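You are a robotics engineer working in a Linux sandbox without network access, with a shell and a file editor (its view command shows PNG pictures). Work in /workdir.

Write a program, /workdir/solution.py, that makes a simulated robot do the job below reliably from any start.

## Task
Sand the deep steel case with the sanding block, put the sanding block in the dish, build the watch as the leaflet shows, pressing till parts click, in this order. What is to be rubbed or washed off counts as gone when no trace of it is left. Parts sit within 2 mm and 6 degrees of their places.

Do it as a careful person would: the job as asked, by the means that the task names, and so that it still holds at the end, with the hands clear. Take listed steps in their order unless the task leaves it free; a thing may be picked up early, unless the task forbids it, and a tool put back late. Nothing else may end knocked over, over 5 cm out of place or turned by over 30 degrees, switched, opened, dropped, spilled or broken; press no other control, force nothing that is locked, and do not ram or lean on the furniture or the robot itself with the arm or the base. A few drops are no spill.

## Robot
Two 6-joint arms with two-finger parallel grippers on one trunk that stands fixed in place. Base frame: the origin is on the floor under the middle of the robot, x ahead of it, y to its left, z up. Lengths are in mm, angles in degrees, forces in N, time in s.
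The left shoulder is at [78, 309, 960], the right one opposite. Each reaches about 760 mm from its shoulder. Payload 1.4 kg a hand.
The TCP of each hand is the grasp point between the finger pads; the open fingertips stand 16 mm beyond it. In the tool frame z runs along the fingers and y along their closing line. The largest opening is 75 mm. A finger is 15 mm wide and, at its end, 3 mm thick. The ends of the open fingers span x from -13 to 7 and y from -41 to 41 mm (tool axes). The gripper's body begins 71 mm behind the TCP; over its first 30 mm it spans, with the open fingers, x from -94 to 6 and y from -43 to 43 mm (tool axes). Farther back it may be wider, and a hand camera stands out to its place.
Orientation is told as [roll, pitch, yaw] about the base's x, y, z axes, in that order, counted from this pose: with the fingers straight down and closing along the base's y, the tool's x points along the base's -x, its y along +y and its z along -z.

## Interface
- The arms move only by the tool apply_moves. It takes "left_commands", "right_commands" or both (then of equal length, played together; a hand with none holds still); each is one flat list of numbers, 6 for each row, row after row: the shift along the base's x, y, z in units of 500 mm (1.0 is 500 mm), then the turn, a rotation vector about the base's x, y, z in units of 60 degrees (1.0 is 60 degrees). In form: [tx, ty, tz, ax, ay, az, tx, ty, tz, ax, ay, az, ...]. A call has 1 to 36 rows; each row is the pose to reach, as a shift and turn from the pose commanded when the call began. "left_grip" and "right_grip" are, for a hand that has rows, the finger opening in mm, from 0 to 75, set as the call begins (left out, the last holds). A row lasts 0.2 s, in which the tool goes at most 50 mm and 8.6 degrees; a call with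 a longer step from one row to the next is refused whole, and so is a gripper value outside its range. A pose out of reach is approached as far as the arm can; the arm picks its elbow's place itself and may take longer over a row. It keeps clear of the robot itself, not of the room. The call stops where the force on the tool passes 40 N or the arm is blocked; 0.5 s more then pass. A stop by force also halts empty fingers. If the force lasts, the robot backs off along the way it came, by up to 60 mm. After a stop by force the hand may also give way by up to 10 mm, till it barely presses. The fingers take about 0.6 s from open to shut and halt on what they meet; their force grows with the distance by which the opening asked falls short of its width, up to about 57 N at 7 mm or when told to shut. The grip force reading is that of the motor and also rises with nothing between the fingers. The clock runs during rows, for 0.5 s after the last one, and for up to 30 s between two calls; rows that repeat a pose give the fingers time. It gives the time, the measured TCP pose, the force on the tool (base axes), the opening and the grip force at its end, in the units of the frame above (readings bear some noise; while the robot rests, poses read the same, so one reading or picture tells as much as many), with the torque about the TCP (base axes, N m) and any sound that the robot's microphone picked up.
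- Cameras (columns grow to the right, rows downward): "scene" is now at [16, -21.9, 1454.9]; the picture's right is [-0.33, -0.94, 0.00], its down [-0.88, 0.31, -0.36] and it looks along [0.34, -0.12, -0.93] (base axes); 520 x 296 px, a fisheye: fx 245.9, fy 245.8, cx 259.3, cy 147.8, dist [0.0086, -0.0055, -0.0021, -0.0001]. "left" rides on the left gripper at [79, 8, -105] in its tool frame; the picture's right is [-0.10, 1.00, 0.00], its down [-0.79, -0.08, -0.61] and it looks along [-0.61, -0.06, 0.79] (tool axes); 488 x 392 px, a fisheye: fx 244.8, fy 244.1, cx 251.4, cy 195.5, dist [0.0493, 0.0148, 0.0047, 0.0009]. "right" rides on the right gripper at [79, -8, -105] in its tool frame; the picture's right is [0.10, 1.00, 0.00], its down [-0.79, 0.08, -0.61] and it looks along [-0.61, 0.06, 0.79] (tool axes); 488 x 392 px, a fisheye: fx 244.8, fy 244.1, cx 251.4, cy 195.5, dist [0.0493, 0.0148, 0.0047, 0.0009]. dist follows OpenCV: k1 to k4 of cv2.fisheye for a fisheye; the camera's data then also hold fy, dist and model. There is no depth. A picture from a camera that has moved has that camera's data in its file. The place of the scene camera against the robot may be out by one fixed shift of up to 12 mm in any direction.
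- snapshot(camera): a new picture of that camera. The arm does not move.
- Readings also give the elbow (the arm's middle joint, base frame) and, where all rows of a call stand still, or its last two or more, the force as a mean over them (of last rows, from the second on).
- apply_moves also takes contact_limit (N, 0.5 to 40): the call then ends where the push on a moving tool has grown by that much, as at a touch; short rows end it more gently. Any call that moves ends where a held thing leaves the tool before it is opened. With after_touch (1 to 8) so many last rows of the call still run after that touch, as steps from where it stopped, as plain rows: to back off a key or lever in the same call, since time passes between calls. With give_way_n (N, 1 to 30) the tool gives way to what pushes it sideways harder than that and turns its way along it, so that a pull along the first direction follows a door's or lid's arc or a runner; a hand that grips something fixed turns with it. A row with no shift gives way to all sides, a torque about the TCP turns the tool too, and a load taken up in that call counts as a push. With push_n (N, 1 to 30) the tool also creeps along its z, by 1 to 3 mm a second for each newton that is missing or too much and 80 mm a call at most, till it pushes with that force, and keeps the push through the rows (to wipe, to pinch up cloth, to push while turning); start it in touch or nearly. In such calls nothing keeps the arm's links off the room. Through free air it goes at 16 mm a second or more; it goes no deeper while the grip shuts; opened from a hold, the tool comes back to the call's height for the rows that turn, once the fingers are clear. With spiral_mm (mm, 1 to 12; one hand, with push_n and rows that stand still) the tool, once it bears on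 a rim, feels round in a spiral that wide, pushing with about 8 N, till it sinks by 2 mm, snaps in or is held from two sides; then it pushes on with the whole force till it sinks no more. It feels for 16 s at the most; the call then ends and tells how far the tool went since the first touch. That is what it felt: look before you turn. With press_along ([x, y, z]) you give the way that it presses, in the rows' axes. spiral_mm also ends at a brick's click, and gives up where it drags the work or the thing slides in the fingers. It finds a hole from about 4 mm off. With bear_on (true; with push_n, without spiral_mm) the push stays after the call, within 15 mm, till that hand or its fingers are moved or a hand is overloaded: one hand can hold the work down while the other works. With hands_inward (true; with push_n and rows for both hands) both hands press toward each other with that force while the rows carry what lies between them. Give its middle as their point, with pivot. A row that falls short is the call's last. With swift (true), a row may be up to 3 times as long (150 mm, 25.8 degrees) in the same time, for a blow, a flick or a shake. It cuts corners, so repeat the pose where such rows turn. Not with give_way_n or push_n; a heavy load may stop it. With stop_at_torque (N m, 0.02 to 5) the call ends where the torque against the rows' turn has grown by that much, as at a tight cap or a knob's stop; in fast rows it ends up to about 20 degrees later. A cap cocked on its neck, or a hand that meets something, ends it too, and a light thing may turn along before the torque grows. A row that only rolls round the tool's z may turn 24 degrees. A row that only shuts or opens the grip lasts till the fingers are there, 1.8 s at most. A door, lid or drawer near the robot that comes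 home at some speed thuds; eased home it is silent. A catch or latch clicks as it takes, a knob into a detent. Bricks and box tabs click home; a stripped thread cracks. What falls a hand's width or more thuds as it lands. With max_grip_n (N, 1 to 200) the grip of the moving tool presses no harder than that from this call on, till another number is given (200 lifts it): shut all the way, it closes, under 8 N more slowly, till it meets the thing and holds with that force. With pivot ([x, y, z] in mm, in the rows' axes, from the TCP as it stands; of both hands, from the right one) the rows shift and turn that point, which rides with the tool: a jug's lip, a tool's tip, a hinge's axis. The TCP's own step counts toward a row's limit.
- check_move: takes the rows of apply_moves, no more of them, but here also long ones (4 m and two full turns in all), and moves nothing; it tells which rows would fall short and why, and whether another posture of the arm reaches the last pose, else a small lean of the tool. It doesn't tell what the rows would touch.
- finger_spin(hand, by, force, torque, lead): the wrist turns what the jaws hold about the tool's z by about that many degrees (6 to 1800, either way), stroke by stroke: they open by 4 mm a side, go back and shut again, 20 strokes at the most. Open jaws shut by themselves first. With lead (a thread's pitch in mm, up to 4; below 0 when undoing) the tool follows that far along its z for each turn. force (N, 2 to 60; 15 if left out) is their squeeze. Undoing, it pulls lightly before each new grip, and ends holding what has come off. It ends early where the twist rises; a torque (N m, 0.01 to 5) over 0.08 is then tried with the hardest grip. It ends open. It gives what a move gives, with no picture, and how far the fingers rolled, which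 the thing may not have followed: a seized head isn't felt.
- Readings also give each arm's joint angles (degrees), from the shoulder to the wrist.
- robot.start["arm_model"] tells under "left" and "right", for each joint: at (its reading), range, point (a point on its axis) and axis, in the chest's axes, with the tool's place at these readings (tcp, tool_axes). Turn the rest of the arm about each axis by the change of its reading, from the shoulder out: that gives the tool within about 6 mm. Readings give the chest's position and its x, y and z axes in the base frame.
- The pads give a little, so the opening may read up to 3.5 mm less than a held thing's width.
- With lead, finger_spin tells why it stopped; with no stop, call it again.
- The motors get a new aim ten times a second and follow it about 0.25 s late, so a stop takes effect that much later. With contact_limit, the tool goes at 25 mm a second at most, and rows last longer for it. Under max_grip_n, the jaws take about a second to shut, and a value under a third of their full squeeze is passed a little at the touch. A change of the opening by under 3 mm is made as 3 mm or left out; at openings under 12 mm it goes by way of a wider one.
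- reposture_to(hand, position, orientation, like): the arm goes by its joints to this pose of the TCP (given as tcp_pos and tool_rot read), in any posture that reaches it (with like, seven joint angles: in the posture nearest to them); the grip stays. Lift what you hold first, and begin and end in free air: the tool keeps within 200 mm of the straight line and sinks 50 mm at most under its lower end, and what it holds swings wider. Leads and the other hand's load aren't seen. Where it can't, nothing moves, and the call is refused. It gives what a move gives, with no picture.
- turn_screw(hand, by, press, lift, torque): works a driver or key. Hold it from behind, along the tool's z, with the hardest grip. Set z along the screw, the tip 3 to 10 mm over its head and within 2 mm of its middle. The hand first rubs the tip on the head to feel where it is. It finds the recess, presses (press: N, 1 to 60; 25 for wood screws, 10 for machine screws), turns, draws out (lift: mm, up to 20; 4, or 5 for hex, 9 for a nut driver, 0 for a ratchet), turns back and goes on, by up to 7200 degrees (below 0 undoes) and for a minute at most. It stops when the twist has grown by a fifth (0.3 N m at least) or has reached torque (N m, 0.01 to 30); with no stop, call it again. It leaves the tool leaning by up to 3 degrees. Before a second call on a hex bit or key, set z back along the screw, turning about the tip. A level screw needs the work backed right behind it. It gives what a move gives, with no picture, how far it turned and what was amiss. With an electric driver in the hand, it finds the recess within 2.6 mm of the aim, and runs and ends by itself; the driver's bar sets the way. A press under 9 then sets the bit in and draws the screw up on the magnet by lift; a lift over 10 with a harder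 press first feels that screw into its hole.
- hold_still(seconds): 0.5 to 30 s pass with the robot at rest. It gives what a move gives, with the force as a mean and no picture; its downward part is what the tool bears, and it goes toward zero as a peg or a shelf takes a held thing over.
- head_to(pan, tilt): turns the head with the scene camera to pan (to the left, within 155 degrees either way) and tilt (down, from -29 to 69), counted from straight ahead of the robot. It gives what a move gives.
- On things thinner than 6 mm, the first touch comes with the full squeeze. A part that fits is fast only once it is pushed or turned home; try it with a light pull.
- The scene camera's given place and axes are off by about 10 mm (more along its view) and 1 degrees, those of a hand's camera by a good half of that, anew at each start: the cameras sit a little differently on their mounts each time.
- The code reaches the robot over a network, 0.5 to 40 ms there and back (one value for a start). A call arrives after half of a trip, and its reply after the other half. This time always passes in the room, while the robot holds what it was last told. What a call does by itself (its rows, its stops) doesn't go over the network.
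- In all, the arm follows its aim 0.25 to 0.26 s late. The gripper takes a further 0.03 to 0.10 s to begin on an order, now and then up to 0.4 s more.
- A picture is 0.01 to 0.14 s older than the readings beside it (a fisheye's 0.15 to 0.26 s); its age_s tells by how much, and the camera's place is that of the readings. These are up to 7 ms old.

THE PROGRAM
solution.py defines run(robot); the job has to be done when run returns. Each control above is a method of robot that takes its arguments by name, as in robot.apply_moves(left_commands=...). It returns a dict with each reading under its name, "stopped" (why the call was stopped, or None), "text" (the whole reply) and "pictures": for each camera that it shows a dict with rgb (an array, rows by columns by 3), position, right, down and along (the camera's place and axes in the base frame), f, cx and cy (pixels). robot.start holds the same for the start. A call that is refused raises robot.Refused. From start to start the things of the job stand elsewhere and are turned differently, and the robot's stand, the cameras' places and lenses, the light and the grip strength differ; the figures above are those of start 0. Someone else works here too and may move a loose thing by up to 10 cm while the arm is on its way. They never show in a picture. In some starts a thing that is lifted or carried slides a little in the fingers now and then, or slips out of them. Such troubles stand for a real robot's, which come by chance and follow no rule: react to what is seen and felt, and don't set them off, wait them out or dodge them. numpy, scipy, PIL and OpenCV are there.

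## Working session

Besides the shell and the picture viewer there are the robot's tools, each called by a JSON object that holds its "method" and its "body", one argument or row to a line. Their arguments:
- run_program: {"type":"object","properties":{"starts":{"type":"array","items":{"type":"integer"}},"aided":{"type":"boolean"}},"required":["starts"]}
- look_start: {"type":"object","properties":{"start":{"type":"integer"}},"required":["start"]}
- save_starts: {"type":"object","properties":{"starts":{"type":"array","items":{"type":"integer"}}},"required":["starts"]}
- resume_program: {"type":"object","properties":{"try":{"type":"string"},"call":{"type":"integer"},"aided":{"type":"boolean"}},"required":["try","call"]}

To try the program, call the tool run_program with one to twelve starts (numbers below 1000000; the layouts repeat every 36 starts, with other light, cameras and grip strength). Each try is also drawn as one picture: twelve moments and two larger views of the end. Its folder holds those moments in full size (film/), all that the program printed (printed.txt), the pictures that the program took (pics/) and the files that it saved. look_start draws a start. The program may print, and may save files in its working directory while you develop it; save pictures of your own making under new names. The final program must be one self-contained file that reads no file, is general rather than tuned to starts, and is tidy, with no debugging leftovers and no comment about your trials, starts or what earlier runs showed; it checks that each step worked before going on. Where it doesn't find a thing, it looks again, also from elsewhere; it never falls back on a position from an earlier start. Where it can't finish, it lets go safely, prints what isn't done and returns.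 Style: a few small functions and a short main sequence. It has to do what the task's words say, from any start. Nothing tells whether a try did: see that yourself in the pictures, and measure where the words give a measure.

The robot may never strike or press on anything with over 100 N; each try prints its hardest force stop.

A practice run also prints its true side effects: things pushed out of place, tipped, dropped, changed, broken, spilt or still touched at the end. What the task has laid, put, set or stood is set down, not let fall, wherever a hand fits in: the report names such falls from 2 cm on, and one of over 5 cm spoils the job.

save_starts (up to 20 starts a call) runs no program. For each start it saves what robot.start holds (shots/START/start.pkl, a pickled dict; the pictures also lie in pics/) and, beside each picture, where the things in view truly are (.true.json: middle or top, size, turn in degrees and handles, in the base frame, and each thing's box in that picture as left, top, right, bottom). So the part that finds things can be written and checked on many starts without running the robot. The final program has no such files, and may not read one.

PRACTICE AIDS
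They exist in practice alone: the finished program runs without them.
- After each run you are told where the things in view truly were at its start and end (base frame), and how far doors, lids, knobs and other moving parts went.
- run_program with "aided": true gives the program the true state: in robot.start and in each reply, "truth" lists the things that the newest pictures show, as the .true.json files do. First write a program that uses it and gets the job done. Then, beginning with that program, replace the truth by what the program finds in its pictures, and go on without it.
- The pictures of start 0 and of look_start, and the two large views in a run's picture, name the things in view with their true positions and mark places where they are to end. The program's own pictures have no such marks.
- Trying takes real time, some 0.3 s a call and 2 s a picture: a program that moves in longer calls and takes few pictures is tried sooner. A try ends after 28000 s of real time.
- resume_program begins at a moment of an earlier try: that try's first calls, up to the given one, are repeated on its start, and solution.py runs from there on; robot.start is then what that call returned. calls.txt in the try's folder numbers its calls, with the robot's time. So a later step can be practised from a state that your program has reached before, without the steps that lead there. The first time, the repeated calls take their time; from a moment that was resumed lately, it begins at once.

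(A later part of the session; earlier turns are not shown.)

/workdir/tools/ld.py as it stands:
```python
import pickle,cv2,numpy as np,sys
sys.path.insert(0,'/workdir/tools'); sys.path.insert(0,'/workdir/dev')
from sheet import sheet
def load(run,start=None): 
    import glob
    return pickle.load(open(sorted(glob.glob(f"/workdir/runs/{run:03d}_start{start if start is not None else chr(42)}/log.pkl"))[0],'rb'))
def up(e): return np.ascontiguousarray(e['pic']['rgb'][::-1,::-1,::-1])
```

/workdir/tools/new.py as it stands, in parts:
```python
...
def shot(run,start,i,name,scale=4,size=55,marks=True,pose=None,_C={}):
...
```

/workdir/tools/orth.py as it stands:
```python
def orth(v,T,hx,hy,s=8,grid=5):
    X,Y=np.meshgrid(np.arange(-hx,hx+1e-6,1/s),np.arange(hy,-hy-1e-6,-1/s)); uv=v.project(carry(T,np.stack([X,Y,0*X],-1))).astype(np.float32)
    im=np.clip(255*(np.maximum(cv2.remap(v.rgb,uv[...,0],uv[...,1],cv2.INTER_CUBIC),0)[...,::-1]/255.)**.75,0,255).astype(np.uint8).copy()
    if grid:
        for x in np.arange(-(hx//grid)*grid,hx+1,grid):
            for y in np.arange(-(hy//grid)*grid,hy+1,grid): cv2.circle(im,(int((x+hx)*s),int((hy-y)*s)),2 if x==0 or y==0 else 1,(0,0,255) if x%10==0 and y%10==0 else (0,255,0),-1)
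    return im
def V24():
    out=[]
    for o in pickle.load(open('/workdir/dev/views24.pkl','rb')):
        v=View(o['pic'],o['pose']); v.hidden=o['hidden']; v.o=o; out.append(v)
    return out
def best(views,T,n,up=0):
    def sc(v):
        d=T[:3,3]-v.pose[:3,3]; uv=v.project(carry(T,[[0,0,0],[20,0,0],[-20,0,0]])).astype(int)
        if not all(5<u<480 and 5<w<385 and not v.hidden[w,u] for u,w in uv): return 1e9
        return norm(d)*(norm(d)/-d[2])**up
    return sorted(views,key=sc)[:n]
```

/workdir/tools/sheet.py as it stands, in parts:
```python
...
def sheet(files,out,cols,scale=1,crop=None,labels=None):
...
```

```bash
cd /workdir && cat src/70_* src/80_*
```

```text
# ------------------------------------------------------------------ looking around

OVERVIEW = [(-110, 0, 235), (-85, 70, 235), (-85, -70, 235), (-165, 0, 215), (-130, 105, 215), (-130, -105, 215)]
ALONG_LUGS = [(x, side * y, 165) for x, y in ((0, 75), (-30, 75), (-45, 100), (-60, 130)) for side in (1, -1)]
SURVEY = {"left": [(40, 130), (-70, 190), (-150, 40)], "right": [(-150, -130), (-130, -300), (0, -220)]}


def look_at(bench, point, eyes=OVERVIEW, arms=None):
    """Takes a picture of a point with a hand's camera at one of these offsets from it."""
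    camera = np.array([79, 0, -105])
    poses = np.array([frame(fingertips(yaw, lean)[:3, :3], np.add(point, eye)) @ at(*-camera)
                      for eye in eyes for yaw in range(-105, 106, 15) for lean in LEANS])
    x, y, z = ((inv(poses) @ [*point, 1])[:, :3] - camera).T
    astray = ((np.degrees(np.arctan2(-x, z)) - 14) / 6) ** 2 + (np.degrees(np.arctan2(y, z)) / 15) ** 2
    arm, index = cheapest(bench, poses, 75, astray, arms=arms or [arm for arm in bench.arms if arm.load])
    bench.use(arm)
    arm.travel(poses[index], None if arm.load else 75)
    return bench.look(arm)


def survey(bench):
    """Looks over the table with both arms and notes where the loose things lie."""
    views = []
    for arm in bench.arms:
        if any(other.load for other in bench.arms if other is not arm):
            continue
        for point in ((450, 0, TABLE), (540, 0, TABLE), (470, 90, TABLE), (470, -90, TABLE)):
            if not arm.tied:
                view = look_at(bench, point if bench.holder.pose is None else bench.holder.middle + point - (450, 0, TABLE), arms=[arm])
                views += [view] * arm.tied
        if not arm.tied:
            raise Trouble("the holder is not to be seen")
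        views += [look_at(bench, carry(bench.holder.pose, (x, y, 0)), arms=[arm]) for x, y in SURVEY[arm.side]]
    for thing in bench.loose:
        if not bench.holding(thing):
            bench.detect(views, thing)


def search(bench, thing):
    """Looks for a thing around its last place, then all over the table."""
    last = bench.holder.middle - (100, 0, 0) if thing.pose is None else thing.middle
    for offset in ((0, 0), (-70, 70), (-70, -70), (50, 70), (50, -70)):
        view = look_at(bench, (*last[:2] + offset, TABLE))
        for tray in bench.trays:
            bench.detect([view], tray)
        if bench.detect([view], thing):
            return
    thing.pose = None
    survey(bench)
    if thing.pose is None:
        raise Trouble(f"the {thing.name} is not to be seen")


# ------------------------------------------------------------------ handling

def persist(step, *arguments, tries=6):
    """Repeats a step that runs into trouble."""
    for left in reversed(range(tries)):
        try:
            return step(*arguments)
        except Trouble as trouble:
            if not left:
                raise
            print(f"trying again: {trouble}")


def settle(bench, arm, goal, point, within, below=0.0):
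    """Brings a point of the tool to the pose that goal() wants after a look: within mm across and in height."""
    def miss():
        return carry(arm.pose, point) - carry(goal(), point)

    def near():
        return (np.array([norm(miss()[:2]), abs(miss()[2])]) < np.multiply(within, 1 + attempt / 8)).all()

    bias = np.zeros(2)
    for attempt in range(14):
        arm.arrive(at(*-bias, -below) @ goal())
        bias = np.clip(bias + .4 * miss()[:2], -2, 2)
        if near() or attempt % 3 == 2:
            bench.look(arm)
            if near():
                return
    arm.shunned.append(goal())
    raise Trouble("the hand does not get to its place")


def hover(bench, thing, places, extra, then):
    """Brings the best hand over the thing and makes sure of where it lies; gives the arm and its hold."""
    watcher = None
    for _ in range(6):
        arm, hold, _ = route(bench, thing, places, extra, then)
        gap = inv(arm.pose) @ thing.pose @ hold
        if arm is watcher and norm(turn_of(gap)) < 12 and apart(arm.pose, thing.pose @ hold) < 20:
            return arm, hold
        bench.use(arm)
        arm.travel(thing.pose @ hold, thing.width + 10)
        watcher = arm if bench.detect([bench.look(arm)], thing) else search(bench, thing)
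    raise Trouble(f"the {thing.name} does not stay where it was seen")


def take(bench, thing, places, extra=0.0, then=None):
    """Grips and lifts a thing with a hold that serves for one of the places."""
    if thing.pose is None:
        search(bench, thing)
    arm, hold = hover(bench, thing, places, extra, then)
    settle(bench, arm, lambda: thing.pose @ hold, TIP, (1.6, .9 + thing.sink / 3))
    if thing.sink:
        arm.rise(-thing.sink, 3)
    arm.grip(0, 8, max_grip_n=thing.force)
    if abs(arm.width - thing.width) > 3.5:
        arm.shunned.append(arm.pose)
        arm.grip(thing.width + 10)
        raise Trouble(f"the fingers missed the {thing.name}")
    arm.load, arm.held = thing, inv(arm.pose) @ thing.pose
    arm.rise(20, 6)
    bench.look(arm)


def land(bench, arm, base, place, within):
    """Lowers the load to a place on the base thing, till it touches."""
    def goal():
        return base.pose @ place @ inv(arm.held)

    arm.travel(goal())
    if base not in bench.look(arm).things and base in bench.loose:
        search(bench, base)
        raise Trouble(f"the {base.name} had moved")
    settle(bench, arm, goal, arm.held[:3, 3], (within, 3.5), 1.5 if base is bench.case else 4)


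def let_go(arm):
    thing, arm.load = arm.load, None
    thing.pose = arm.pose @ arm.held
    arm.grip(thing.width + 9, 5)
    arm.rise(8, 4)
    arm.rise(17)


def set_aside(bench, arm, spot):
    land(bench, arm, bench.holder, inv(bench.holder.pose) @ spot, 3)
    let_go(arm)


def fetch(bench, thing, base, places, extra=0.0, then=None):
    """Gets the thing into a hand that reaches one of the places on the base thing; gives the arm and the place."""
    for _ in range(4):
        if not bench.holding(thing):
            take(bench, thing, base.pose @ places, extra, then)
        arm, _, goal = route(bench, thing, base.pose @ places, extra)
        if isinstance(goal, int):
            return arm, places[goal]
        set_aside(bench, arm, goal)
    raise Trouble(f"no hand gets the {thing.name} to the {base.name}")


def press(bench, part, spots, opening):
    """Presses down on a part with the fingertips at one of these spots, harder and harder; tells whether it clicks."""
    poses = np.array([part.pose @ spot @ fingertips(yaw, lean) for spot in spots for yaw in range(0, 360, 15) for lean in LEANS])
    arm, index = cheapest(bench, poses, opening, skip=part)
    bench.use(arm)
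    arm.travel(poses[index], opening)
    bench.look(arm)
    settle(bench, arm, lambda: poses[index], TIP, (1.2, 3.5), 1.5)
    touch, arm.heard = arm.aim, ""
    for force, step in ((10, 8), (17, 8), (24, 20), (33, 45), (39, 45)):
        if not arm.play([arm.straining(arm.angles, -force * UP, TIP)] * 2, step) or "snap" in arm.heard:
            break
    arm.play([touch], 14)
    arm.rise(25)
    return "snap" in arm.heard


# ------------------------------------------------------------------ the job

def turns(place, step=30):
    return np.array([place @ at(yaw=yaw) for yaw in range(0, 360, step)])


ON_RIM, IN_DISH = turns(at(z=RIM)), turns(at(z=DISH_FLOOR))


def watch_case(bench):
    """Measures how the case is turned in the holder; gives the view."""
    view = look_at(bench, bench.case.pose[:3, 3], ALONG_LUGS)
    bench.case.pose = turned_to_lugs(view, bench.case, bench.holder.pose @ at(z=CASE_FOOT))
    return view


def rust_map(bench):
    """A picture of the case's floor in which rust is bright."""
    view = watch_case(bench)
    x, y = np.mgrid[-18:18:.5, -18:18:.5]
    points = carry(bench.case.pose, np.dstack([x, y, 0 * x + 2.6]))
    pixels, eye = view.project(points), carry(inv(bench.case.pose), view.pose[:3, 3])
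    over_rim = np.dstack([x, y]) + eye[:2] * (RIM - 2.6) / eye[2]
    shown = (view.shows(pixels) & (np.hypot(x, y) < 16.5) & (norm(over_rim, axis=2) < 17)).astype(np.float32)
    red, _, blue = cv2.GaussianBlur(view.sample(pixels), (0, 0), 1.2).transpose(2, 0, 1)
    brown = (red - blue) / (red + blue + 1)
    return shown * (brown - cv2.GaussianBlur(brown * shown, (0, 0), 6) / (cv2.GaussianBlur(shown, (0, 0), 6) + 1e-6))


def rust_left(before, now):
    """The share of the first map's rust that the worst side of the case still has."""
    x, y = np.mgrid[-18:18:.5, -18:18:.5]
    sides = [abs(wrap(np.degrees(np.arctan2(y, x)) - side)) < 50 for side in range(0, 360, 45)]
    return max((before * now)[side].sum() / ((before ** 2)[side].sum() + .1 * (before ** 2).sum()) for side in sides)


def rub(arm, rim, loops, force=9.0):
    """Moves the block round on the case's rim. It leans a little into the offset, so that its trailing end is free."""
    phases = np.linspace(0, 2 * np.pi, 8, endpoint=False)
    offsets = np.c_[5 * np.sin(phases), -11 * np.cos(phases), 0 * phases]
    headings = np.c_[5 * np.cos(phases), 11 * np.sin(phases), 0 * phases]
    aims = []
    for offset, heading in zip(offsets, headings):
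        pose = rim @ frame(turn([0, .3 * offset[0], 0]), offset) @ inv(arm.held)
        push = force * (.33 * rim[:3, :3] @ heading / norm(heading) - UP)
        aims.append(arm.straining(arm.joints(pose), push, arm.held[:3, 3]))
    touch = arm.aim
    done = arm.play([arm.straining(arm.angles, -force * UP, arm.held[:3, 3])], 12) and arm.play(aims * loops)
    arm.play([arm.straining(arm.joints(rim @ inv(arm.held)), -force * UP, arm.held[:3, 3])] * 2, 12)
    arm.play([touch], 12)
    arm.rise(15)
    if not done:
        raise Trouble("the block caught on the case")


def sand_once(bench):
    arm, place = fetch(bench, bench.block, bench.case, ON_RIM, then=bench.dish.pose @ IN_DISH)
    land(bench, arm, bench.case, place, 1.2)
    rub(arm, bench.case.pose @ place, 27)


def sand(bench):
    """Sands till the rust no longer shows, and half as long again for its last traces."""
    persist(fetch, bench, bench.block, bench.case, ON_RIM, 0.0, bench.dish.pose @ IN_DISH)
    before, rounds = persist(rust_map, bench), 0
    while rounds < 3 or rust_left(before, persist(rust_map, bench)) > .12:
        persist(sand_once, bench)
        rounds += 1
        if rounds > 14:
            raise Trouble("the rust does not come off")
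    for _ in range(rounds // 2 + 1):
        persist(sand_once, bench)


def clear_dish(bench):
    """Lays a strap that is in the way on the bare table."""
    for strap in (bench.buckle, bench.tail):
        if strap.pose is None or bench.dish.pose is None:
            continue
        points = carry(inv(bench.dish.pose) @ strap.pose, strap.edges[:, :3])
        if bench.holding(strap) or (norm(points[:, :2], axis=1) < 36).any():
            spots = inv(bench.holder.pose) @ free_spots(bench, strap)
            arm, place = fetch(bench, strap, bench.holder, spots)
            set_aside(bench, arm, bench.holder.pose @ place)


def put_block_away(bench):
    if bench.dish.pose is None:
        search(bench, bench.dish)
    arm, place = fetch(bench, bench.block, bench.dish, IN_DISH)
    land(bench, arm, bench.dish, place, 3)
    let_go(arm)
    if not bench.detect([bench.look(arm)], bench.block) or apart(bench.block.pose, bench.dish.pose) > 15:
        raise Trouble("the block is not in the dish")


def lay_on_case(bench, part, places, extra=0.0, within=.7):
    """Sets a part down at its seat; gives how far from it the part is then seen."""
    arm, place = fetch(bench, part, bench.case, places, extra)
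    land(bench, arm, bench.case, place, within)
    let_go(arm)
    return bench.look(arm)


def drop_in(bench, part):
    """The ring and the dial lie loose on the floor of the case."""
    view = lay_on_case(bench, part, turns(part.seat) if part is bench.ring else part.seat[None], within=1.0)
    floor = bench.case.pose @ at(z=2.8)
    pose, quality = view.fit(part, floor, (1.5, 1.5, 1, 1, 1, .01), (4, 3, 2, 2), bench.others(part))
    if quality < .5 or apart(pose, floor) > 2.5:
        raise Trouble(f"the {part.name} is not in the case")
    part.pose = turned_to_twelve(view, pose) if part is bench.dial else pose
    bench.loose.remove(part)


def click_in(bench, part, places, extra, spots, opening):
    view = lay_on_case(bench, part, places, extra)
    if part not in view.things:
        raise Trouble(f"the {part.name} is not on the case")
    if not press(bench, part, spots, opening):
        raise Trouble(f"the {part.name} did not click")
    bench.loose.remove(part)


def fit_strap(bench, strap):
    if not bench.holding(strap):
        watch_case(bench)
    rolls = np.array([0, 7, -7, 14, -14])
    places = np.array([strap.seat @ frame(turn([roll, 0, 0]), (0, 0, abs(roll) / 10)) for roll in rolls])
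    click_in(bench, strap, places, abs(rolls) / 3.5, [at(x, 0, 3.6) for x in (6, 8, 11)], 0)


def finish(bench):
    """Sets down what is still held and takes the hands away."""
    for arm in bench.arms:
        try:
            if arm.load:
                spots = inv(bench.holder.pose) @ free_spots(bench, arm.load)
                set_aside(bench, arm, bench.holder.pose @ fetch(bench, arm.load, bench.holder, spots)[1])
            arm.park()
        except Trouble as trouble:
            print(f"the {arm.side} hand is not clear: {trouble}")


def run(robot):
    bench = Bench(robot)
    steps = [("finding the things", survey), ("clearing the dish", clear_dish), ("sanding the case", sand),
             ("putting the block in the dish", put_block_away),
             ("looking at the case", watch_case),
             ("fitting the ring", drop_in, bench.ring), ("fitting the dial", drop_in, bench.dial),
             ("fitting the glass", click_in, bench.glass, turns(bench.glass.seat), 0.0, [at(z=5)], 8),
             ("fitting the bezel", click_in, bench.bezel, turns(bench.bezel.seat), 0.0, [at(z=6.8)], 39),
             ("fitting the buckle strap", fit_strap, bench.buckle), ("fitting the tail strap", fit_strap, bench.tail)]
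    for number, (name, step, *arguments) in enumerate(steps):
        try:
            persist(step, bench, *arguments)
        except Trouble as trouble:
            print(f"{trouble}; not done: {', '.join(name for name, *_ in steps[number:])}")
            break
    finish(bench)
```

```bash
cd /workdir && cat dev/harness.py dev/nosand.py lg tools/ed.py tools/new.py; ls runs | tail -5; ls runs/020* | head
```

```text
# ================================================================== DEV HARNESS
import pickle, builtins, functools, time, traceback
np.set_printoptions(linewidth=220, suppress=True, formatter={'float': lambda x: f'{x:g}'})
_out = open('log.txt', 'w'); LOG = []; TRUTH = {}; CLOCK = [0]; DEPTH = [0]; BENCH = []; SPY = []; QUIET = [True]; CALLS = [0]
def r1(x): return np.round(x, 1)
def r2(x): return np.round(x, 2)
def say(*a): builtins.print(f'{CLOCK[0]:6.1f}', ' ' * DEPTH[0], *a, file=_out, flush=True)
def print(*a): say('PRINT', *a); builtins.print(*a)
def P(T):
    h = BENCH[0].holder.pose if BENCH else None; p = T[:3, 3] - (0 if T[2, 3] < 300 else (0, 0, TABLE) if h is None else h[:3, 3])
    return f'({p[0]:.1f} {p[1]:.1f} {p[2]:.1f} y{yaw_of(T):.1f} t{min(tilt_of(T),180-tilt_of(T)):.1f})'
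def show(x):
    if isinstance(x, Thing): return x.name
    if isinstance(x, Arm): return x.side
    if isinstance(x, View): return f'#{getattr(x,"index","?")}'
    if isinstance(x, np.ndarray): return P(x) if x.shape == (4, 4) else str(r2(x)) if x.size < 8 else '.'
    if isinstance(x, (list, tuple)): return '[' + ' '.join(map(show, x)) + ']' if len(x) < 5 else '.'
    if isinstance(x, (float, np.floating)): return f'{x:.2f}'
    return str(x) if isinstance(x, (int, str, bool, np.bool_, type(None))) else '.'
def traced(f, name, quiet=False):
    @functools.wraps(f)
    def g(*a, **k):
        if not quiet: say('>', name, *[show(x) for x in a if show(x) != '.'], f'@{CALLS[0]}')
        DEPTH[0] += 1
        try: r = f(*a, **k)
        except Exception as e: DEPTH[0] -= 1; say('!', name, repr(e)); raise
        DEPTH[0] -= 1
        if quiet: say('=', name, *[show(x) for x in a if show(x) != '.'], '->', show(r))
        elif r is not None: say('<', name, show(r))
        return r
    return g
NAMES = {'holder': 'deep steel case', 'case': 'deep steel case', 'parts board': 'watch parts board', 'dial': 'dial movement', 'glass': 'domed watch glass', 'bezel': 'fluted bezel'}
MID = {'glass': 2.6, 'movement ring': 2.25, 'dial': 3.6, 'bezel': 3.5, 'sanding block': 11, 'dish': 7.2, 'parts board': 9.5, 'strap rest': 8.5}
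def true_text(name, pose=None):
    t = SPY[0].seen.get(NAMES.get(name, name))
    if not t or 'centre' not in t: return ''
    if pose is None or not HOLDER or BENCH[0].holder.pose is None: return f"T[{t['centre'][0]:.0f} {t['centre'][1]:.0f} {t['foot_top_z'][0]-740:.0f}..{t['foot_top_z'][1]-740:.0f} yaw {t.get('yaw')} tilt {t.get('tilt')}]"
    mid = carry(pose, {'tail strap': (56.7, 0, 1.8), 'buckle strap': (42.7, 0, 2), 'case': (2.2, 0, 5.9)}.get(name, (0, 0, MID.get(name, 0))))
    rel = np.array(t['centre']) - HOLDER[0]; err = mid - BENCH[0].holder.pose[:3, 3] - rel
    dy = wrap(yaw_of(pose) - t.get('yaw', 0) - {'dial': 90, 'case': 90, 'buckle strap': 180}.get(name, 0))
    if name not in ('dial', 'tail strap', 'buckle strap'): dy = (dy + 90) % 180 - 90
    ytxt = '' if name in ('glass', 'bezel', 'movement ring') else f' {dy:.1f}d'
    return f"T[{rel[0]:.0f} {rel[1]:.0f} {t['foot_top_z'][0]-740:.0f}..{t['foot_top_z'][1]-740:.0f} y{t.get('yaw'):.0f} t{t.get('tilt'):.0f}] E[{err[0]:.1f} {err[1]:.1f} {err[2]:.1f}{ytxt}]"
HOLDER = []
class Spy:
    def __init__(s, robot): s.robot = robot; s.start = robot.start; s.Refused = robot.Refused; s.truth(robot.start); SPY.append(s)
    def truth(s, d):
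        s.seen = {t['name']: t for t in d.get('truth') or [] if 'centre' in t or 'top' in t}; TRUTH.update(s.seen)
        c = s.seen.get('deep steel case')
        if c and not HOLDER: HOLDER.append(np.array([round((c['centre'][0] - 22) / 50) * 50 + 19.8, round(c['centre'][1] / 50) * 50, 740]))
    def snapshot(s, **k):
        d = s.robot.snapshot(**k); s.truth(d); CALLS[0] += 1; return d
    def apply_moves(s, **k):
        d = s.robot.apply_moves(**k); CLOCK[0] = d['clock']; s.last = d; CALLS[0] += 1
        extra = [l for l in d['text'].split('\n') if not l.startswith(('left_', 'right_', 'chest', 'head', 'clock', 'left joints', 'right joints', 'stops so far')) and 'joints allow' not in l]
        side = 'left' if 'left_commands' in k else 'right'
        if extra: say('   TEXT', extra, d[side + '_wrist_force'], 'width', d[side + '_grip_width'])
        return d
_look = Arm.look
def look(s, *a, **k):
    v = _look(s, *a, **k); v.index = len(LOG); st = [f.name for f in traceback.extract_stack()]
    v.entry = dict(pic=v.picture, side=s.side, read=s.read, errors=s.errors, angles=s.angles, mount=s.mount, width=s.width, balance=s.balance, aim=s.aim,
        truth=dict(s.robot.seen), clock=CLOCK[0], tag='/'.join(n for n in st[-14:] if n in TAGS), load=s.load and s.load.name, held=s.held, fits=[], view=v,
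        things={t.name: t.pose for t in BENCH[0].things})
    LOG.append(v.entry); return v
Arm.look = look
_fit = View.fit
def fit(s, thing, guess, *a, **k):
    pose, q = _fit(s, thing, guess, *a, **k)
    if hasattr(s, 'entry'):
        s.entry['fits'].append((thing.name, guess, pose, q, s.pose)); d = inv(guess) @ pose; s.last_fit = (q, d)
    return pose, q
View.fit = fit
_init = Bench.__init__
def init(s, robot): BENCH.append(s); _init(s, robot)
Bench.__init__ = init
def dtext(d): return f'{r1(d[:3,3])}{r1(turn_of(d))}'
_blook = Bench.look
def blook(s, arm):
    e0 = arm.pose; h0 = arm.held; v = _blook(s, arm); F = v.entry['fits']; h = [f for f in F if f[0] == 'holder']
    if arm.load: F = [f for f in F if f[0] == arm.load.name]
    txt = f'look #{v.index} {arm.side} {P(arm.pose @ at(z=16))} holder {max([f[3] for f in h], default=0):.2f} shift {r1(arm.pose[:3,3]-e0[:3,3])}'
    if arm.load: txt += f' | load q {F[-1][3]:.2f} d {dtext(inv(h0) @ arm.held)} at {P(arm.load.pose)} {true_text(arm.load.name, arm.load.pose)}'
    say(txt); return v
Bench.look = blook
_bfit = Bench.fit; SCORES = []
def bfit(s, view, thing, guess, *a):
    r = _bfit(s, view, thing, guess, *a); SCORES.append((r[0], view.last_fit[0] if hasattr(view, 'last_fit') else 0, r[1], view.index)); return r
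Bench.fit = bfit
_detect = Bench.detect
def detect(s, views, thing, anywhere=True):
    del SCORES[:]; old = thing.pose; r = _detect(s, views, thing, anywhere); S = sorted(SCORES, key=lambda f: -f[0])
    if S and not anywhere and not any(n in [f.name for f in traceback.extract_stack()] for n in ('take', 'land', 'lay_on_case')) : pass
    elif S and not anywhere and norm(thing.middle - BENCH[0].active.pose[:3, 3]) > 60: pass
    elif S:
        nxt = [f[0] for f in S if apart(f[2], S[0][2]) > 10][:1]
        say(f'  detect {thing.name} {"any" if anywhere else ""} {"ok" if r else "NO"} #{S[0][3]} {S[0][0]:.2f} q {S[0][1]:.2f} next {r2(nxt)} {P(S[0][2])}', true_text(thing.name, S[0][2]))
    else: say(f'  detect {thing.name} nothing')
    return r
Bench.detect = detect
_wc = watch_case
def watch_case(b):
    v = _wc(b); say('  case', P(b.case.pose), true_text('case', b.case.pose)); return v
_arrive = Arm.arrive
def arrive(s, pose, *a):
    _arrive(s, pose, *a); say('  arrive', r1((s.pose @ at(z=16))[:3, 3] - (pose @ at(z=16))[:3, 3]), 'F', SPY[0].last[s.side + '_wrist_force'])
Arm.arrive = arrive
_route = route
def route(bench, thing, *a):
    t = time.process_time(); arm, hold, goal = _route(bench, thing, *a)
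    say(f'route {thing.name} {arm.side} tool {P(thing.pose @ hold)} lean {-np.degrees(np.arcsin(hold[2,0])):.0f} goal {show(goal)} cpu {time.process_time()-t:.1f}'); return arm, hold, goal
TAGS = 'survey search look_at hover take land let_go set_aside fetch press rust_map rub sand_once sand clear_dish put_block_away drop_in click_in fit_strap finish'.split()
for _n in TAGS:
    if _n in globals() and _n not in ('look_at', 'hover', 'fetch'): globals()[_n] = traced(globals()[_n], _n)
TAGS += ['settle', 'lay_on_case']
rust_left = traced(rust_left, 'rust_left', True)
_run = run
def run(robot):
    t = time.process_time()
    try: _run(Spy(robot))
    except Exception: say(traceback.format_exc()); builtins.print('CRASH', traceback.format_exc().splitlines()[-1])
    finally:
        say('END cpu', time.process_time() - t)
        for e in LOG: v = e.pop('view'); e['pose'] = v.pose; e['balance'] = v.balance
        pickle.dump(LOG, open('log.pkl', 'wb'))

def sand(bench): pass
#!/bin/bash
# lg run start 'pattern' nlines [occurrence] [exclude]
f=$(printf "/workdir/runs/%03d_start%d/log.txt" $((10#$1)) $2)
n=$(grep -n -- "$3" $f | sed -n "${5:-1}p" | cut -d: -f1)
tail -n +$n $f | grep -v -- "${6:-^zzz}" | head -${4:-30} | sed 's/  */ /g; s/\.0 / /g; s/-0 /0 /g' | cut -c1-${W:-200}
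def sub(f,a,b,n=1):
    import glob
    f=glob.glob('/workdir/src/'+f+'*')[0] if '/' not in f else f
    s=open(f).read(); assert s.count(a)>=1,(f,a); assert n==0 or s.count(a)==n,(f,a,s.count(a)); open(f,'w').write(s.replace(a,b))
def cut(f,a,b,new):
    """replace from the start of a up to (not including) b"""
    import glob
    f=glob.glob('/workdir/src/'+f+'*')[0] if '/' not in f else f
    s=open(f).read(); assert s.count(a)==1,(f,a,s.count(a)); i=s.index(a); j=s.index(b,i+1) if b else len(s); open(f,'w').write(s[:i]+new+s[j:])
import sys,glob; sys.path.insert(0,'/workdir/tools')
from ld import *
for _f in sorted(glob.glob('/workdir/src/*.py')): exec(compile(open(_f).read(),_f,'exec'))
np.set_printoptions(linewidth=200,suppress=True)
def r1(x): return np.round(x,1)
def r2(x): return np.round(x,2)
exec(open('/workdir/tools/orth.py').read())
def table_gain(rgb):
    c=rgb[:200].reshape(-1,3).astype(float); c=c[c.sum(1)>150]; b=(c[:,2]-c[:,0])/c.sum(1); return TABLE_COLOUR/np.median(c[b>np.percentile(b,75)],0)
def V24():
    out=[]; G={}
    O=pickle.load(open('/workdir/dev/views24.pkl','rb'))
    for o in O: G.setdefault((o['start'],o['side']),[]).append(table_gain(o['pic']['rgb']))
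    for o in O:
        v=View(o['pic'],o['pose'],np.median(G[o['start'],o['side']],0)); v.hidden|=o['hidden']; v.o=o; out.append(v)
    return out
def mark(v,thing,pose,others=(),reach=2):
    e,_=v.visible_edges(thing,pose,others)
    if len(e)==0: return
    p,n,s=v.trace(e,pose,reach); q=v.project(carry(pose,e[:,:3])); v.marks=getattr(v,'marks',[])+[(q,(abs(((q-p)*n).sum(1))<.8)&(s>3))]
def draw(v,scale=3,crop=None,at=None,size=60):
    im=cv2.resize(np.clip(255*(v.rgb[...,::-1]/255.)**.75,0,255).astype(np.uint8),None,fx=scale,fy=scale,interpolation=cv2.INTER_CUBIC)
    for q,good in getattr(v,'marks',[]):
        for a,g in zip(q,good): cv2.circle(im,tuple(np.round((a+.5)*scale-.5).astype(int)),1 if scale>2.4 else 0,(0,255,0) if g else (0,0,255),-1)
    if at is not None:
        c=v.project(at[:3,3]); im=cv2.getRectSubPix(im,(int(2*size*scale),int(1.6*size*scale)),tuple(float(a) for a in np.round((c+.5)*scale-.5)))
    im=im[::-1,::-1]
    if crop: im=im[int(crop[1]*scale):int(crop[3]*scale),int(crop[0]*scale):int(crop[2]*scale)]
    return im.copy()
def tune(views,build,p0,sig={},free=None,rounds=(3,2,2),dflt=1.5):
    """fit shape parameters; each view has .T (thing pose), optional .others; free = per-view spread of the pose"""
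    keys=list(p0); x0=np.array([p0[k] for k in keys],float); x=x0.copy(); S=np.array([sig.get(k,dflt) for k in keys]); D=lambda x:dict(zip(keys,x))
    for v in views: v.d=np.zeros(6)
    P=lambda v,d:v.T@frame(turn(d[3:]),d[:3]); F=np.array(free if free else [1e-3]*6,float)**-2
    for reach in rounds:
        t=build(D(x)); ts=[build(D(x+1e-4*e)) for e in np.eye(len(x))]; dP=np.array([(u.edges[:,:3]-t.edges[:,:3])/1e-4 for u in ts])
        t.edges=np.c_[t.edges]; index={tuple(r):i for i,r in enumerate(t.edges)}; xb=x.copy(); obs=[]
        for v in views:
            e,_=v.visible_edges(t,P(v,v.d),getattr(v,'others',()))
            obs.append((np.array([index[tuple(r)] for r in e]),*v.trace(e,P(v,v.d),reach)) if len(e)>5 else None)
        for it in range(4):
            H=np.diag(S**-2.); g=(x-x0)/S**2; back=[]; R=[]; W=[]
            for v,o in zip(views,obs):
                if o is None: back.append(None); continue
                idx,uv,n,st=o; X=t.edges[idx,:3]+np.tensordot(x-xb,dP[:,idx],1); res=lambda X,d:((v.project(carry(P(v,d),X))-uv)*n).sum(1); r=res(X,v.d)
                Jp=np.array([(res(X+.01*d[idx],v.d)-r)/.01 for d in dP]).T; Jc=np.array([(res(X,v.d+1e-3*e)-r)/1e-3 for e in np.eye(6)]).T
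                w=np.clip(st/8,0,1)**2/(1+(4*r/reach)**2)**2*4/reach**2
                A=Jc.T@(w[:,None]*Jc)+np.diag(F); B=Jc.T@(w[:,None]*Jp); a=Jc.T@(w*r)+F*v.d; Ai=inv(A)
                H+=Jp.T@(w[:,None]*Jp)-B.T@Ai@B; g+=Jp.T@(w*r)-B.T@Ai@a; back.append((Ai,B,a)); R+=list(abs(r)); W+=list((abs(r)<.8)&(st>3))
            dx=-np.linalg.solve(H,g); x+=dx
            for v,b in zip(views,back):
                if b: v.d=v.d-b[0]@(b[2]+b[1]@dx)
    print(t.name,len(views),'med',r2(np.median(R)),'q',r2(np.mean(W)),' '.join(f'{k}={a:.2f}({b:.2f})' for k,a,b in zip(keys,x,np.sqrt(np.diag(inv(H))))))
    t=build(D(x))
    for v in views: v.marks=[]; v.fitted=P(v,v.d); mark(v,t,v.fitted,getattr(v,'others',()))
    return D(x)
NAMES={'holder':'deep steel case','case':'deep steel case','parts board':'watch parts board','dial':'dial movement','glass':'domed watch glass','bezel':'fluted bezel'}
def true_pose(name,T):
    t=T.get(NAMES.get(name,name))
    if t is None or 'centre' not in t: return None
    x,y,z=t['centre']; yaw=t.get('yaw',0); foot=t['foot_top_z'][0]
    if name=='holder': return at(x-2.2,y,740,0)
    if name=='case': return at(x,y,761.7,yaw+90)@at(-2.2)
    if name=='tail strap': return at(x,y,z-1.8,yaw)@at(-56.7)
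    if name=='buckle strap': return at(x,y,z-2,yaw+180)@at(-42.7)
    if name=='dial': return at(x,y,foot,yaw+90)
    return at(x,y,foot,yaw)
def merged(L):
    T={}
    for e in L: T.update(e['truth'])
    return T
def view_of(e,pose=None,balance=None):
    v=View(e['pic'],e['pose'] if pose is None else pose,e['balance'] if balance is None else balance,e.get('angles')); v.e=e
    for hull in hand_hulls(e['width'])[:-1]: v.hide(carry(v.pose@inv(e['mount']),hull))
    return v

_START0=pickle.load(open('/workdir/shots/0/start.pkl','rb'))
def fake_arm(side,mount):
    f=Arm.find_mount; Arm.find_mount=lambda s,p:mount
    a=Arm(type('R',(),{'start':_START0}),side); Arm.find_mount=f; return a

def all_things():
    T=[make_holder(),make_case(),*make_trays(),make_block(),*make_round_parts(),*make_straps()]
    return {t.name:t for t in T}
THINGS=all_things()
def last_fit(e,name,best=True):
    F=[f for f in e['fits'] if f[0]==name]; f=max(F,key=lambda f:f[3]) if best else F[-1]; return f
def shot(run,start,i,name,scale=4,size=55,marks=True,pose=None,_C={}):
    if (run,start) not in _C: _C[run,start]=load(run,start)
    e=_C[run,start][i]; f=last_fit(e,name) if pose is None else (name,pose,pose,0,e['pose']); v=view_of(e,f[4])
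    if marks:
        oth=[]
        for n,p in e['things'].items():
            if p is not None and n!=name: t=all_things()[n]; t.pose=p; oth.append(t)
        mark(v,THINGS[name],f[2],oth)
    im=draw(v,scale,at=f[2]@at(*THINGS[name].corners.mean(0)),size=size); cv2.putText(im,f'{start}#{i} q{f[3]:.2f}',(3,14),0,.5,(0,0,255),1); return im

def fake_bench(holder):
    A=Arm; globals()['Arm']=lambda r,s:type('A',(),{'load':None,'side':s})()
    b=Bench(None); globals()['Arm']=A
    b.holder.pose=holder; b.case.pose=holder@at(z=CASE_FOOT); return b
MID = {'glass': 2.6, 'movement ring': 2.25, 'dial': 3.6, 'bezel': 3.5, 'sanding block': 11, 'dish': 7.2, 'parts board': 9.5, 'strap rest': 8.5}
def true_holder(L):
    c=next(e['truth']['deep steel case'] for e in L if 'deep steel case' in e['truth'])['centre']
    return np.array([round((c[0]-22)/50)*50+19.8, round(c[1]/50)*50, 740])
def err(name,pose,truth,H,H0):
    t=truth.get(NAMES.get(name,name))
    if t is None or 'centre' not in t or pose is None: return None
    mid=carry(pose,{'tail strap':(56.7,0,1.8),'buckle strap':(42.7,0,2),'case':(2.2,0,5.9)}.get(name,(0,0,MID.get(name,0))))
    dy=wrap(yaw_of(pose)-t.get('yaw',0)-{'dial':90,'case':90,'buckle strap':180}.get(name,0))
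    if name not in ('dial','tail strap','buckle strap'): dy=(dy+90)%180-90
    if name in ('glass','bezel','movement ring'): dy=0
    return np.r_[mid-H[:3,3]-(t['centre']-H0),dy]
019_start9
020_start12
020_start15
020_start24
020_start9
runs/020_start12:
calls.txt
film
film.png
log.pkl
log.txt
pics
printed.txt
solution.py
```

```bash
cd /workdir && ./lg 20 24 '> fit_strap' 90; echo ------; ./lg 20 9 '> fit_strap' 30
```

```text
 403.1 > fit_strap buckle strap @182
 408.1 look #50 left (2.1 -20.8 75.2 y-89.6 t8.6) holder 0.92 shift [2.1 -1.3 -2.7]
 408.1 case (0 0 21.7 y7 t0.0) T[1 0 22..33 y-87 t0] E[1 0.3 -0.4 4.0d]
 408.1 > click_in buckle strap [0 2 2 4 4] [(6 0 3.6 y0 t0.0) (8 0 3.6 y0 t0.0) (11 0 3.6 y0 t0.0)] 0 @184
 408.1 > take buckle strap [0 2 2 4 4] None @184
 408.1 route buckle strap right tool (-138.4 -280.9 19.6 y14.6 t7.7) lean 8 goal (-97.8 -24.6 0 y150 t0.0) cpu 0.8
 428 look #51 right (-136.4 -280.2 52.9 y14.8 t7.9) holder 0.83 shift [-1.2 0.9 4.5]
 428 detect buckle strap any ok #51 0.62 q 0.64 next [0.47] (-110.5 -269.8 -0.5 y-165.6 t0.3) T[-149 -281 0..4 y14 t0] E[-3.1 0.6 -0.3 0.4d]
 428 route buckle strap left tool (-156.2 -281.5 19.1 y-165.6 t14.7) lean -15 goal 0 cpu 0.1
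 455.3 look #52 left (-151.8 -278.2 44.7 y-165.3 t14.7) holder 0.00 shift [0 0 0]
 455.3 detect buckle strap any ok #52 0.60 q 0.61 next [0.5] (-110.8 -270.7 -0.6 y-166.8 t0.2) T[-149 -281 0..4 y14 t0] E[-3.5 0.5 -0.8 -0.8d]
 455.3 route buckle strap left tool (-159.9 -282.2 18.7 y13.2 t30.2) lean 30 goal 0 cpu 0.1
 466.5 TEXT ["left hand out of reach, approached as far as the arm can: row 10 (row 10: the arm would meet the robot's body; short by 3 mm and 4 degrees)"] [-0.5, 1.1, 0.6] width 29.9
 466.5 ! take Trouble('the left arm was stopped on its way')
 466.5 ! click_in Trouble('the left arm was stopped on its way')
 466.5 ! fit_strap Trouble('the left arm was stopped on its way')
 466.5 PRINT trying again: the left arm was stopped on its way
 466.5 > fit_strap buckle strap @195
 478.9 look #53 left (0.1 -22.4 73.7 y-89.5 t8.4) holder 0.93 shift [-0.2 -1.2 0]
 478.9 case (0 0 21.7 y6 t0.0) T[1 0 22..33 y-87 t0] E[1 0.2 -0.4 3.0d]
 478.9 > click_in buckle strap [0 2 2 4 4] [(6 0 3.6 y0 t0.0) (8 0 3.6 y0 t0.0) (11 0 3.6 y0 t0.0)] 0 @198
 478.9 > take buckle strap [0 2 2 4 4] None @198
 478.9 route buckle strap left tool (-159.9 -282.2 18.7 y13.2 t30.2) lean 30 goal 0 cpu 0.1
 491 TEXT ["left hand out of reach, approached as far as the arm can: row 18 (row 18: the arm would meet the robot's body; short by 4 mm and 1 degrees)"] [-0.7, 1.7, 0.2] width 29.5
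 491 ! take Trouble('the left arm was stopped on its way')
 491 ! click_in Trouble('the left arm was stopped on its way')
 491 ! fit_strap Trouble('the left arm was stopped on its way')
 491 PRINT trying again: the left arm was stopped on its way
 491 > fit_strap buckle strap @200
 504.1 look #54 left (-1.5 -21.8 75.9 y-89.9 t8.1) holder 0.94 shift [0.6 -0.2 0.1]
 504.1 case (0 0 21.7 y5.5 t0.0) T[1 0 22..33 y-87 t0] E[1 0.2 -0.4 2.5d]
 504.1 > click_in buckle strap [0 2 2 4 4] [(6 0 3.6 y0 t0.0) (8 0 3.6 y0 t0.0) (11 0 3.6 y0 t0.0)] 0 @203
 504.1 > take buckle strap [0 2 2 4 4] None @203
 504.1 route buckle strap left tool (-155.7 -281.2 18.1 y-166.8 t6.2) lean -6 goal 0 cpu 0.1
 513.9 look #55 left (-153.6 -280.4 48.5 y-166.1 t5.9) holder 0.00 shift [0 0 0]
 513.9 detect buckle strap any ok #55 0.59 q 0.60 next [0.47] (-108.9 -269.2 0.3 y-166.2 t0.6) T[-149 -281 0..4 y14 t0] E[-1.5 1.6 0.7 -0.2d]
 513.9 route buckle strap left tool (-157.6 -281.2 20.2 y13.8 t29.4) lean 30 goal 0 cpu 0.1
 526.2 TEXT ["left hand out of reach, approached as far as the arm can: row 16 (row 16: the arm would meet the robot's body; short by 3 mm and 3 degrees)"] [-0.2, 2.1, 0.4] width 30.2
 526.2 ! take Trouble('the left arm was stopped on its way')
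 526.2 ! click_in Trouble('the left arm was stopped on its way')
 526.2 ! fit_strap Trouble('the left arm was stopped on its way')
 526.2 PRINT trying again: the left arm was stopped on its way
 526.2 > fit_strap buckle strap @208
 539.1 look #56 left (-1.5 -20.4 73.9 y-89.5 t7.7) holder 0.93 shift [-0.2 0.1 0.1]
 539.1 case (0 0 21.7 y5.5 t0.0) T[1 0 22..33 y-87 t0] E[1 0.2 -0.4 2.5d]
 539.1 > click_in buckle strap [0 2 2 4 4] [(6 0 3.6 y0 t0.0) (8 0 3.6 y0 t0.0) (11 0 3.6 y0 t0.0)] 0 @211
 539.1 > take buckle strap [0 2 2 4 4] None @211
 539.1 route buckle strap left tool (-157.6 -281.2 20.2 y13.8 t29.4) lean 30 goal 0 cpu 0.1
 552.2 TEXT ["left hand out of reach, approached as far as the arm can: row 23 (row 23: the arm would meet the robot's body; short by 4 mm and 1 degrees)"] [1.4, -2.4, 0.5] width 29.9
 552.2 ! take Trouble('the left arm was stopped on its way')
 552.2 ! click_in Trouble('the left arm was stopped on its way')
 552.2 ! fit_strap Trouble('the left arm was stopped on its way')
 552.2 PRINT trying again: the left arm was stopped on its way
 552.2 > fit_strap buckle strap @213
 565.1 look #57 left (-0.9 -21.5 77.9 y-89.5 t8.2) holder 0.93 shift [0.9 -0.4 -0.3]
 565.1 case (0 0 21.7 y5 t0.0) T[1 0 22..33 y-87 t0] E[1 0.2 -0.4 2.0d]
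 565.1 > click_in buckle strap [0 2 2 4 4] [(6 0 3.6 y0 t0.0) (8 0 3.6 y0 t0.0) (11 0 3.6 y0 t0.0)] 0 @216
 565.1 > take buckle strap [0 2 2 4 4] None @216
 565.1 route buckle strap left tool (-153.4 -280.2 19.5 y-166.2 t5.4) lean -6 goal 0 cpu 0.1
 574.7 look #58 left (-152.6 -277.4 46.9 y-165.6 t5.0) holder 0.00 shift [0 0 0]
 574.7 detect buckle strap any ok #58 0.55 q 0.57 next [0.45] (-108.1 -268.7 0.4 y-166 t0.5) T[-149 -281 0..4 y14 t0] E[-0.7 2 0.8 0.0d]
 574.7 route buckle strap left tool (-152.6 -279.8 19.7 y-166 t5.5) lean -6 goal 0 cpu 0.1
 578.9 arrive [0.6 -1.6 1.7] F [1.3, -3.3, -0.6]
 582.1 arrive [-0.5 1.8 -1.4] F [0.0, -1.7, 0.8]
 585.5 arrive [-0.2 0.9 -1] F [-3.0, 7.9, 1.1]
 585.5 detect buckle strap ok #59 0.48 q 0.50 next [] (-107 -267.3 -0.9 y-164.8 t0.4) T[-149 -281 0..4 y14 t0] E[0.6 2.4 -1.1 1.2d]
 585.5 look #59 left (-151.3 -278.9 2.8 y-166.3 t5.5) holder 0.00 shift [0 0 0]
 591.2 look #60 left (-150.9 -279.6 15.9 y-166.4 t5.3) holder 0.00 shift [0 0 0] | load q 0.68 d [1 1.7 0.1][0.4 -0.6 -0.1] at (-108.7 -267 12.7 y-164.9 t0.3) T[-150 -280 12..17 y14 t0] E[-0.1 1.9 -0.
 591.2 route buckle strap left tool (-152.3 -280 31.9 y-166.4 t5.3) lean -6 goal 0 cpu 0.0
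 591.2 > land left case (0 22.8 0 y90 t0.0) 0.70 @230
 611.5 look #61 left (-11.7 67.2 51.6 y93.6 t4.2) holder 0.77 shift [-3.6 2.6 1.4] | load q 0.66 d [1.1 0.1 -0.1][-0.5 1.2 -0.3] at (-6.8 24.7 47.4 y94.7 t0.3) T[-12 63 48..58 y-86 t4] E[1.5 4.2 -3.5 
 615.4 arrive [3.5 -1.5 3.3] F [0.7, 0.3, 5.2]
 619.1 arrive [0.6 -0.9 3.8] F [-1.7, 0.5, 1.4]
 619.1 look #62 left (-8.9 65 29.6 y94 t4.1) holder 0.71 shift [-1 0 1.6] | load q 0.39 d [0.8 0.9 0.2][0.3 -0.7 -1.5] at (-4.7 23.2 25.5 y93.7 t1.1) T[-9 61 19..43 y-86 t13] E[1.4 4.8 -2.8 -0.3d]
 623 arrive [0.3 -0.8 5.3] F [0.8, 0.2, 4.6]
 623 look #63 left (-8.3 64.4 29.7 y95.3 t4.9) holder 0.72 shift [-0.2 -0.1 0.8] | load q 0.40 d [0.9 0 -0.1][-0.1 -0.3 0.1] at (-3.2 23.5 26.1 y95.1 t0.4) T[-8 60 19..43 y-85 t13] E[0.9 6 -2.6 0.1d]
 626.8 arrive [1.4 -1.3 6.4] F [-1.6, 0.3, 4.6]
 630.5 arrive [1.5 -1.3 6.2] F [-0.7, 0.7, 3.8]
 630.5 look #64 left (-6.4 63.4 29.7 y95.5 t5.7) holder 0.71 shift [0.2 0 0.1] | load q 0.43 d [0.2 0 0.1][0.4 -0.1 -0.1] at (-1.1 22.7 26.9 y95.2 t0.4) T[-6 59 19..43 y-85 t13] E[0.8 6.2 -2.3 0.2d]
 630.5 > let_go left @248
 635.1 detect buckle strap NO #65 0.31 q 0.32 next [] (-2.1 22 21.7 y96.6 t0.0) T[-8 59 17..45 y-85 t16] E[0.8 5.4 -7.3 1.6d]
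 635.1 look #65 left (-12.1 65.3 41.9 y95.1 t5.4) holder 0.73 shift [0.5 -0.4 -0.8]
 635.1 ! click_in Trouble('the buckle strap is not on the case')
 635.1 ! fit_strap Trouble('the buckle strap is not on the case')
 635.1 PRINT trying again: the buckle strap is not on the case
 635.1 > fit_strap buckle strap @252
 649.4 look #66 left (4.1 -23.6 76.7 y-89 t9.5) holder 0.90 shift [3.3 -2.5 -4.3]
 649.4 case (0 0 21.7 y3 t0.0) T[2 0 22..33 y-87 t0] E[0 0.1 -0.4 0.0d]
 649.4 > click_in buckle strap [0 2 2 4 4] [(6 0 3.6 y0 t0.0) (8 0 3.6 y0 t0.0) (11 0 3.6 y0 t0.0)] 0 @256
 649.4 > take buckle strap [0 2 2 4 4] None @256
------
 452.2 > fit_strap buckle strap @196
 454.6 look #57 left (-4 -20.6 66.2 y-90.2 t8.2) holder 0.93 shift [0.5 -0.8 -1.6]
 454.6 case (0 0 21.7 y2 t0.0) T[2 0 22..33 y-89 t0] E[0 0.1 -0.4 1.0d]
 454.6 > click_in buckle strap [0 2 2 4 4] [(6 0 3.6 y0 t0.0) (8 0 3.6 y0 t0.0) (11 0 3.6 y0 t0.0)] 0 @198
 454.6 > take buckle strap [0 2 2 4 4] None @198
 454.6 ! take Trouble('no hold on the buckle strap serves')
 454.6 ! click_in Trouble('no hold on the buckle strap serves')
 454.6 ! fit_strap Trouble('no hold on the buckle strap serves')
 454.6 PRINT trying again: no hold on the buckle strap serves
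 454.6 > fit_strap buckle strap @198
 456.9 look #58 left (-0.9 -20.3 72.3 y-90.1 t8.2) holder 0.94 shift [0.4 -0.1 -0.6]
 456.9 case (0 0 21.7 y2 t0.0) T[2 0 22..33 y-89 t0] E[0 0.1 -0.4 1.0d]
 456.9 > click_in buckle strap [0 2 2 4 4] [(6 0 3.6 y0 t0.0) (8 0 3.6 y0 t0.0) (11 0 3.6 y0 t0.0)] 0 @200
 456.9 > take buckle strap [0 2 2 4 4] None @200
 456.9 ! take Trouble('no hold on the buckle strap serves')
 456.9 ! click_in Trouble('no hold on the buckle strap serves')
 456.9 ! fit_strap Trouble('no hold on the buckle strap serves')
 456.9 PRINT trying again: no hold on the buckle strap serves
 456.9 > fit_strap buckle strap @200
 459.2 look #59 left (0.4 -20.3 75.2 y-90.1 t8.1) holder 0.93 shift [0.3 0.5 0]
 459.2 case (0 0 21.7 y1.5 t0.0) T[2 0 22..33 y-89 t0] E[0 0.1 -0.4 0.5d]
 459.2 > click_in buckle strap [0 2 2 4 4] [(6 0 3.6 y0 t0.0) (8 0 3.6 y0 t0.0) (11 0 3.6 y0 t0.0)] 0 @202
 459.2 > take buckle strap [0 2 2 4 4] None @202
 459.2 ! take Trouble('no hold on the buckle strap serves')
 459.2 ! click_in Trouble('no hold on the buckle strap serves')
 459.2 ! fit_strap Trouble('no hold on the buckle strap serves')
 459.2 PRINT trying again: no hold on the buckle strap serves
 459.2 > fit_strap buckle strap @202
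 461.5 look #60 left (0.3 -20.1 74.7 y-90.1 t8.1) holder 0.94 shift [0.2 0.1 0.4]
 461.5 case (0 0 21.7 y1.5 t0.0) T[2 0 22..33 y-89 t0] E[0 0.1 -0.4 0.5d]
```

View /workdir/runs/020_start24/film.png

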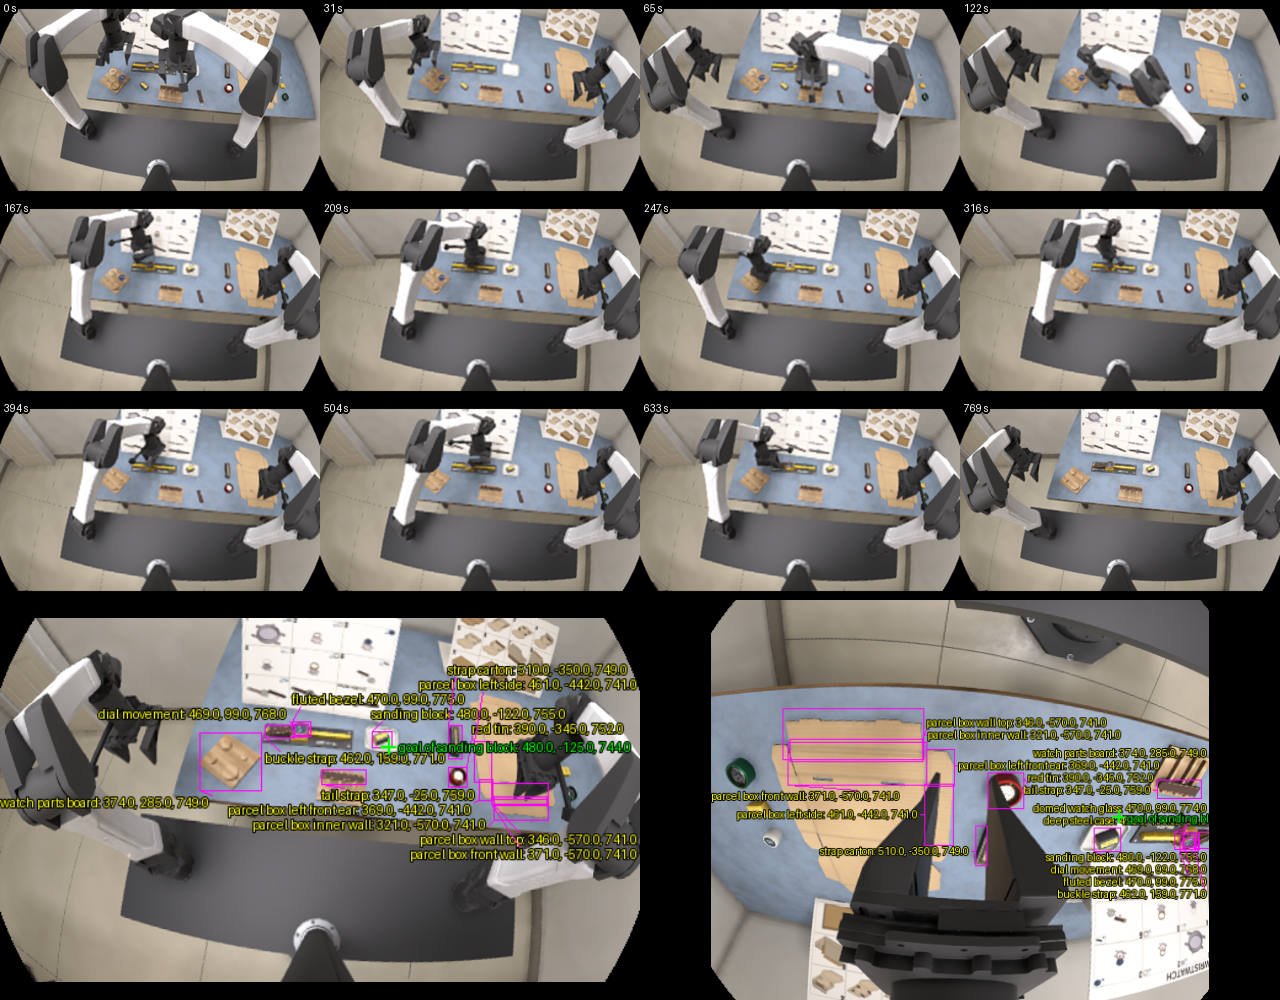

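```bash
cd /workdir && cat > dev/p1.py <<'E'
exec(open('/workdir/tools/new.py').read())
ims=[shot(20,24,i,'buckle strap',scale=3,size=85) for i in (58,59,60,61,62,65)]
sheet(ims,'/workdir/v/a.png',3,1)
E
python3 dev/p1.py
```

```text
(no output)
```

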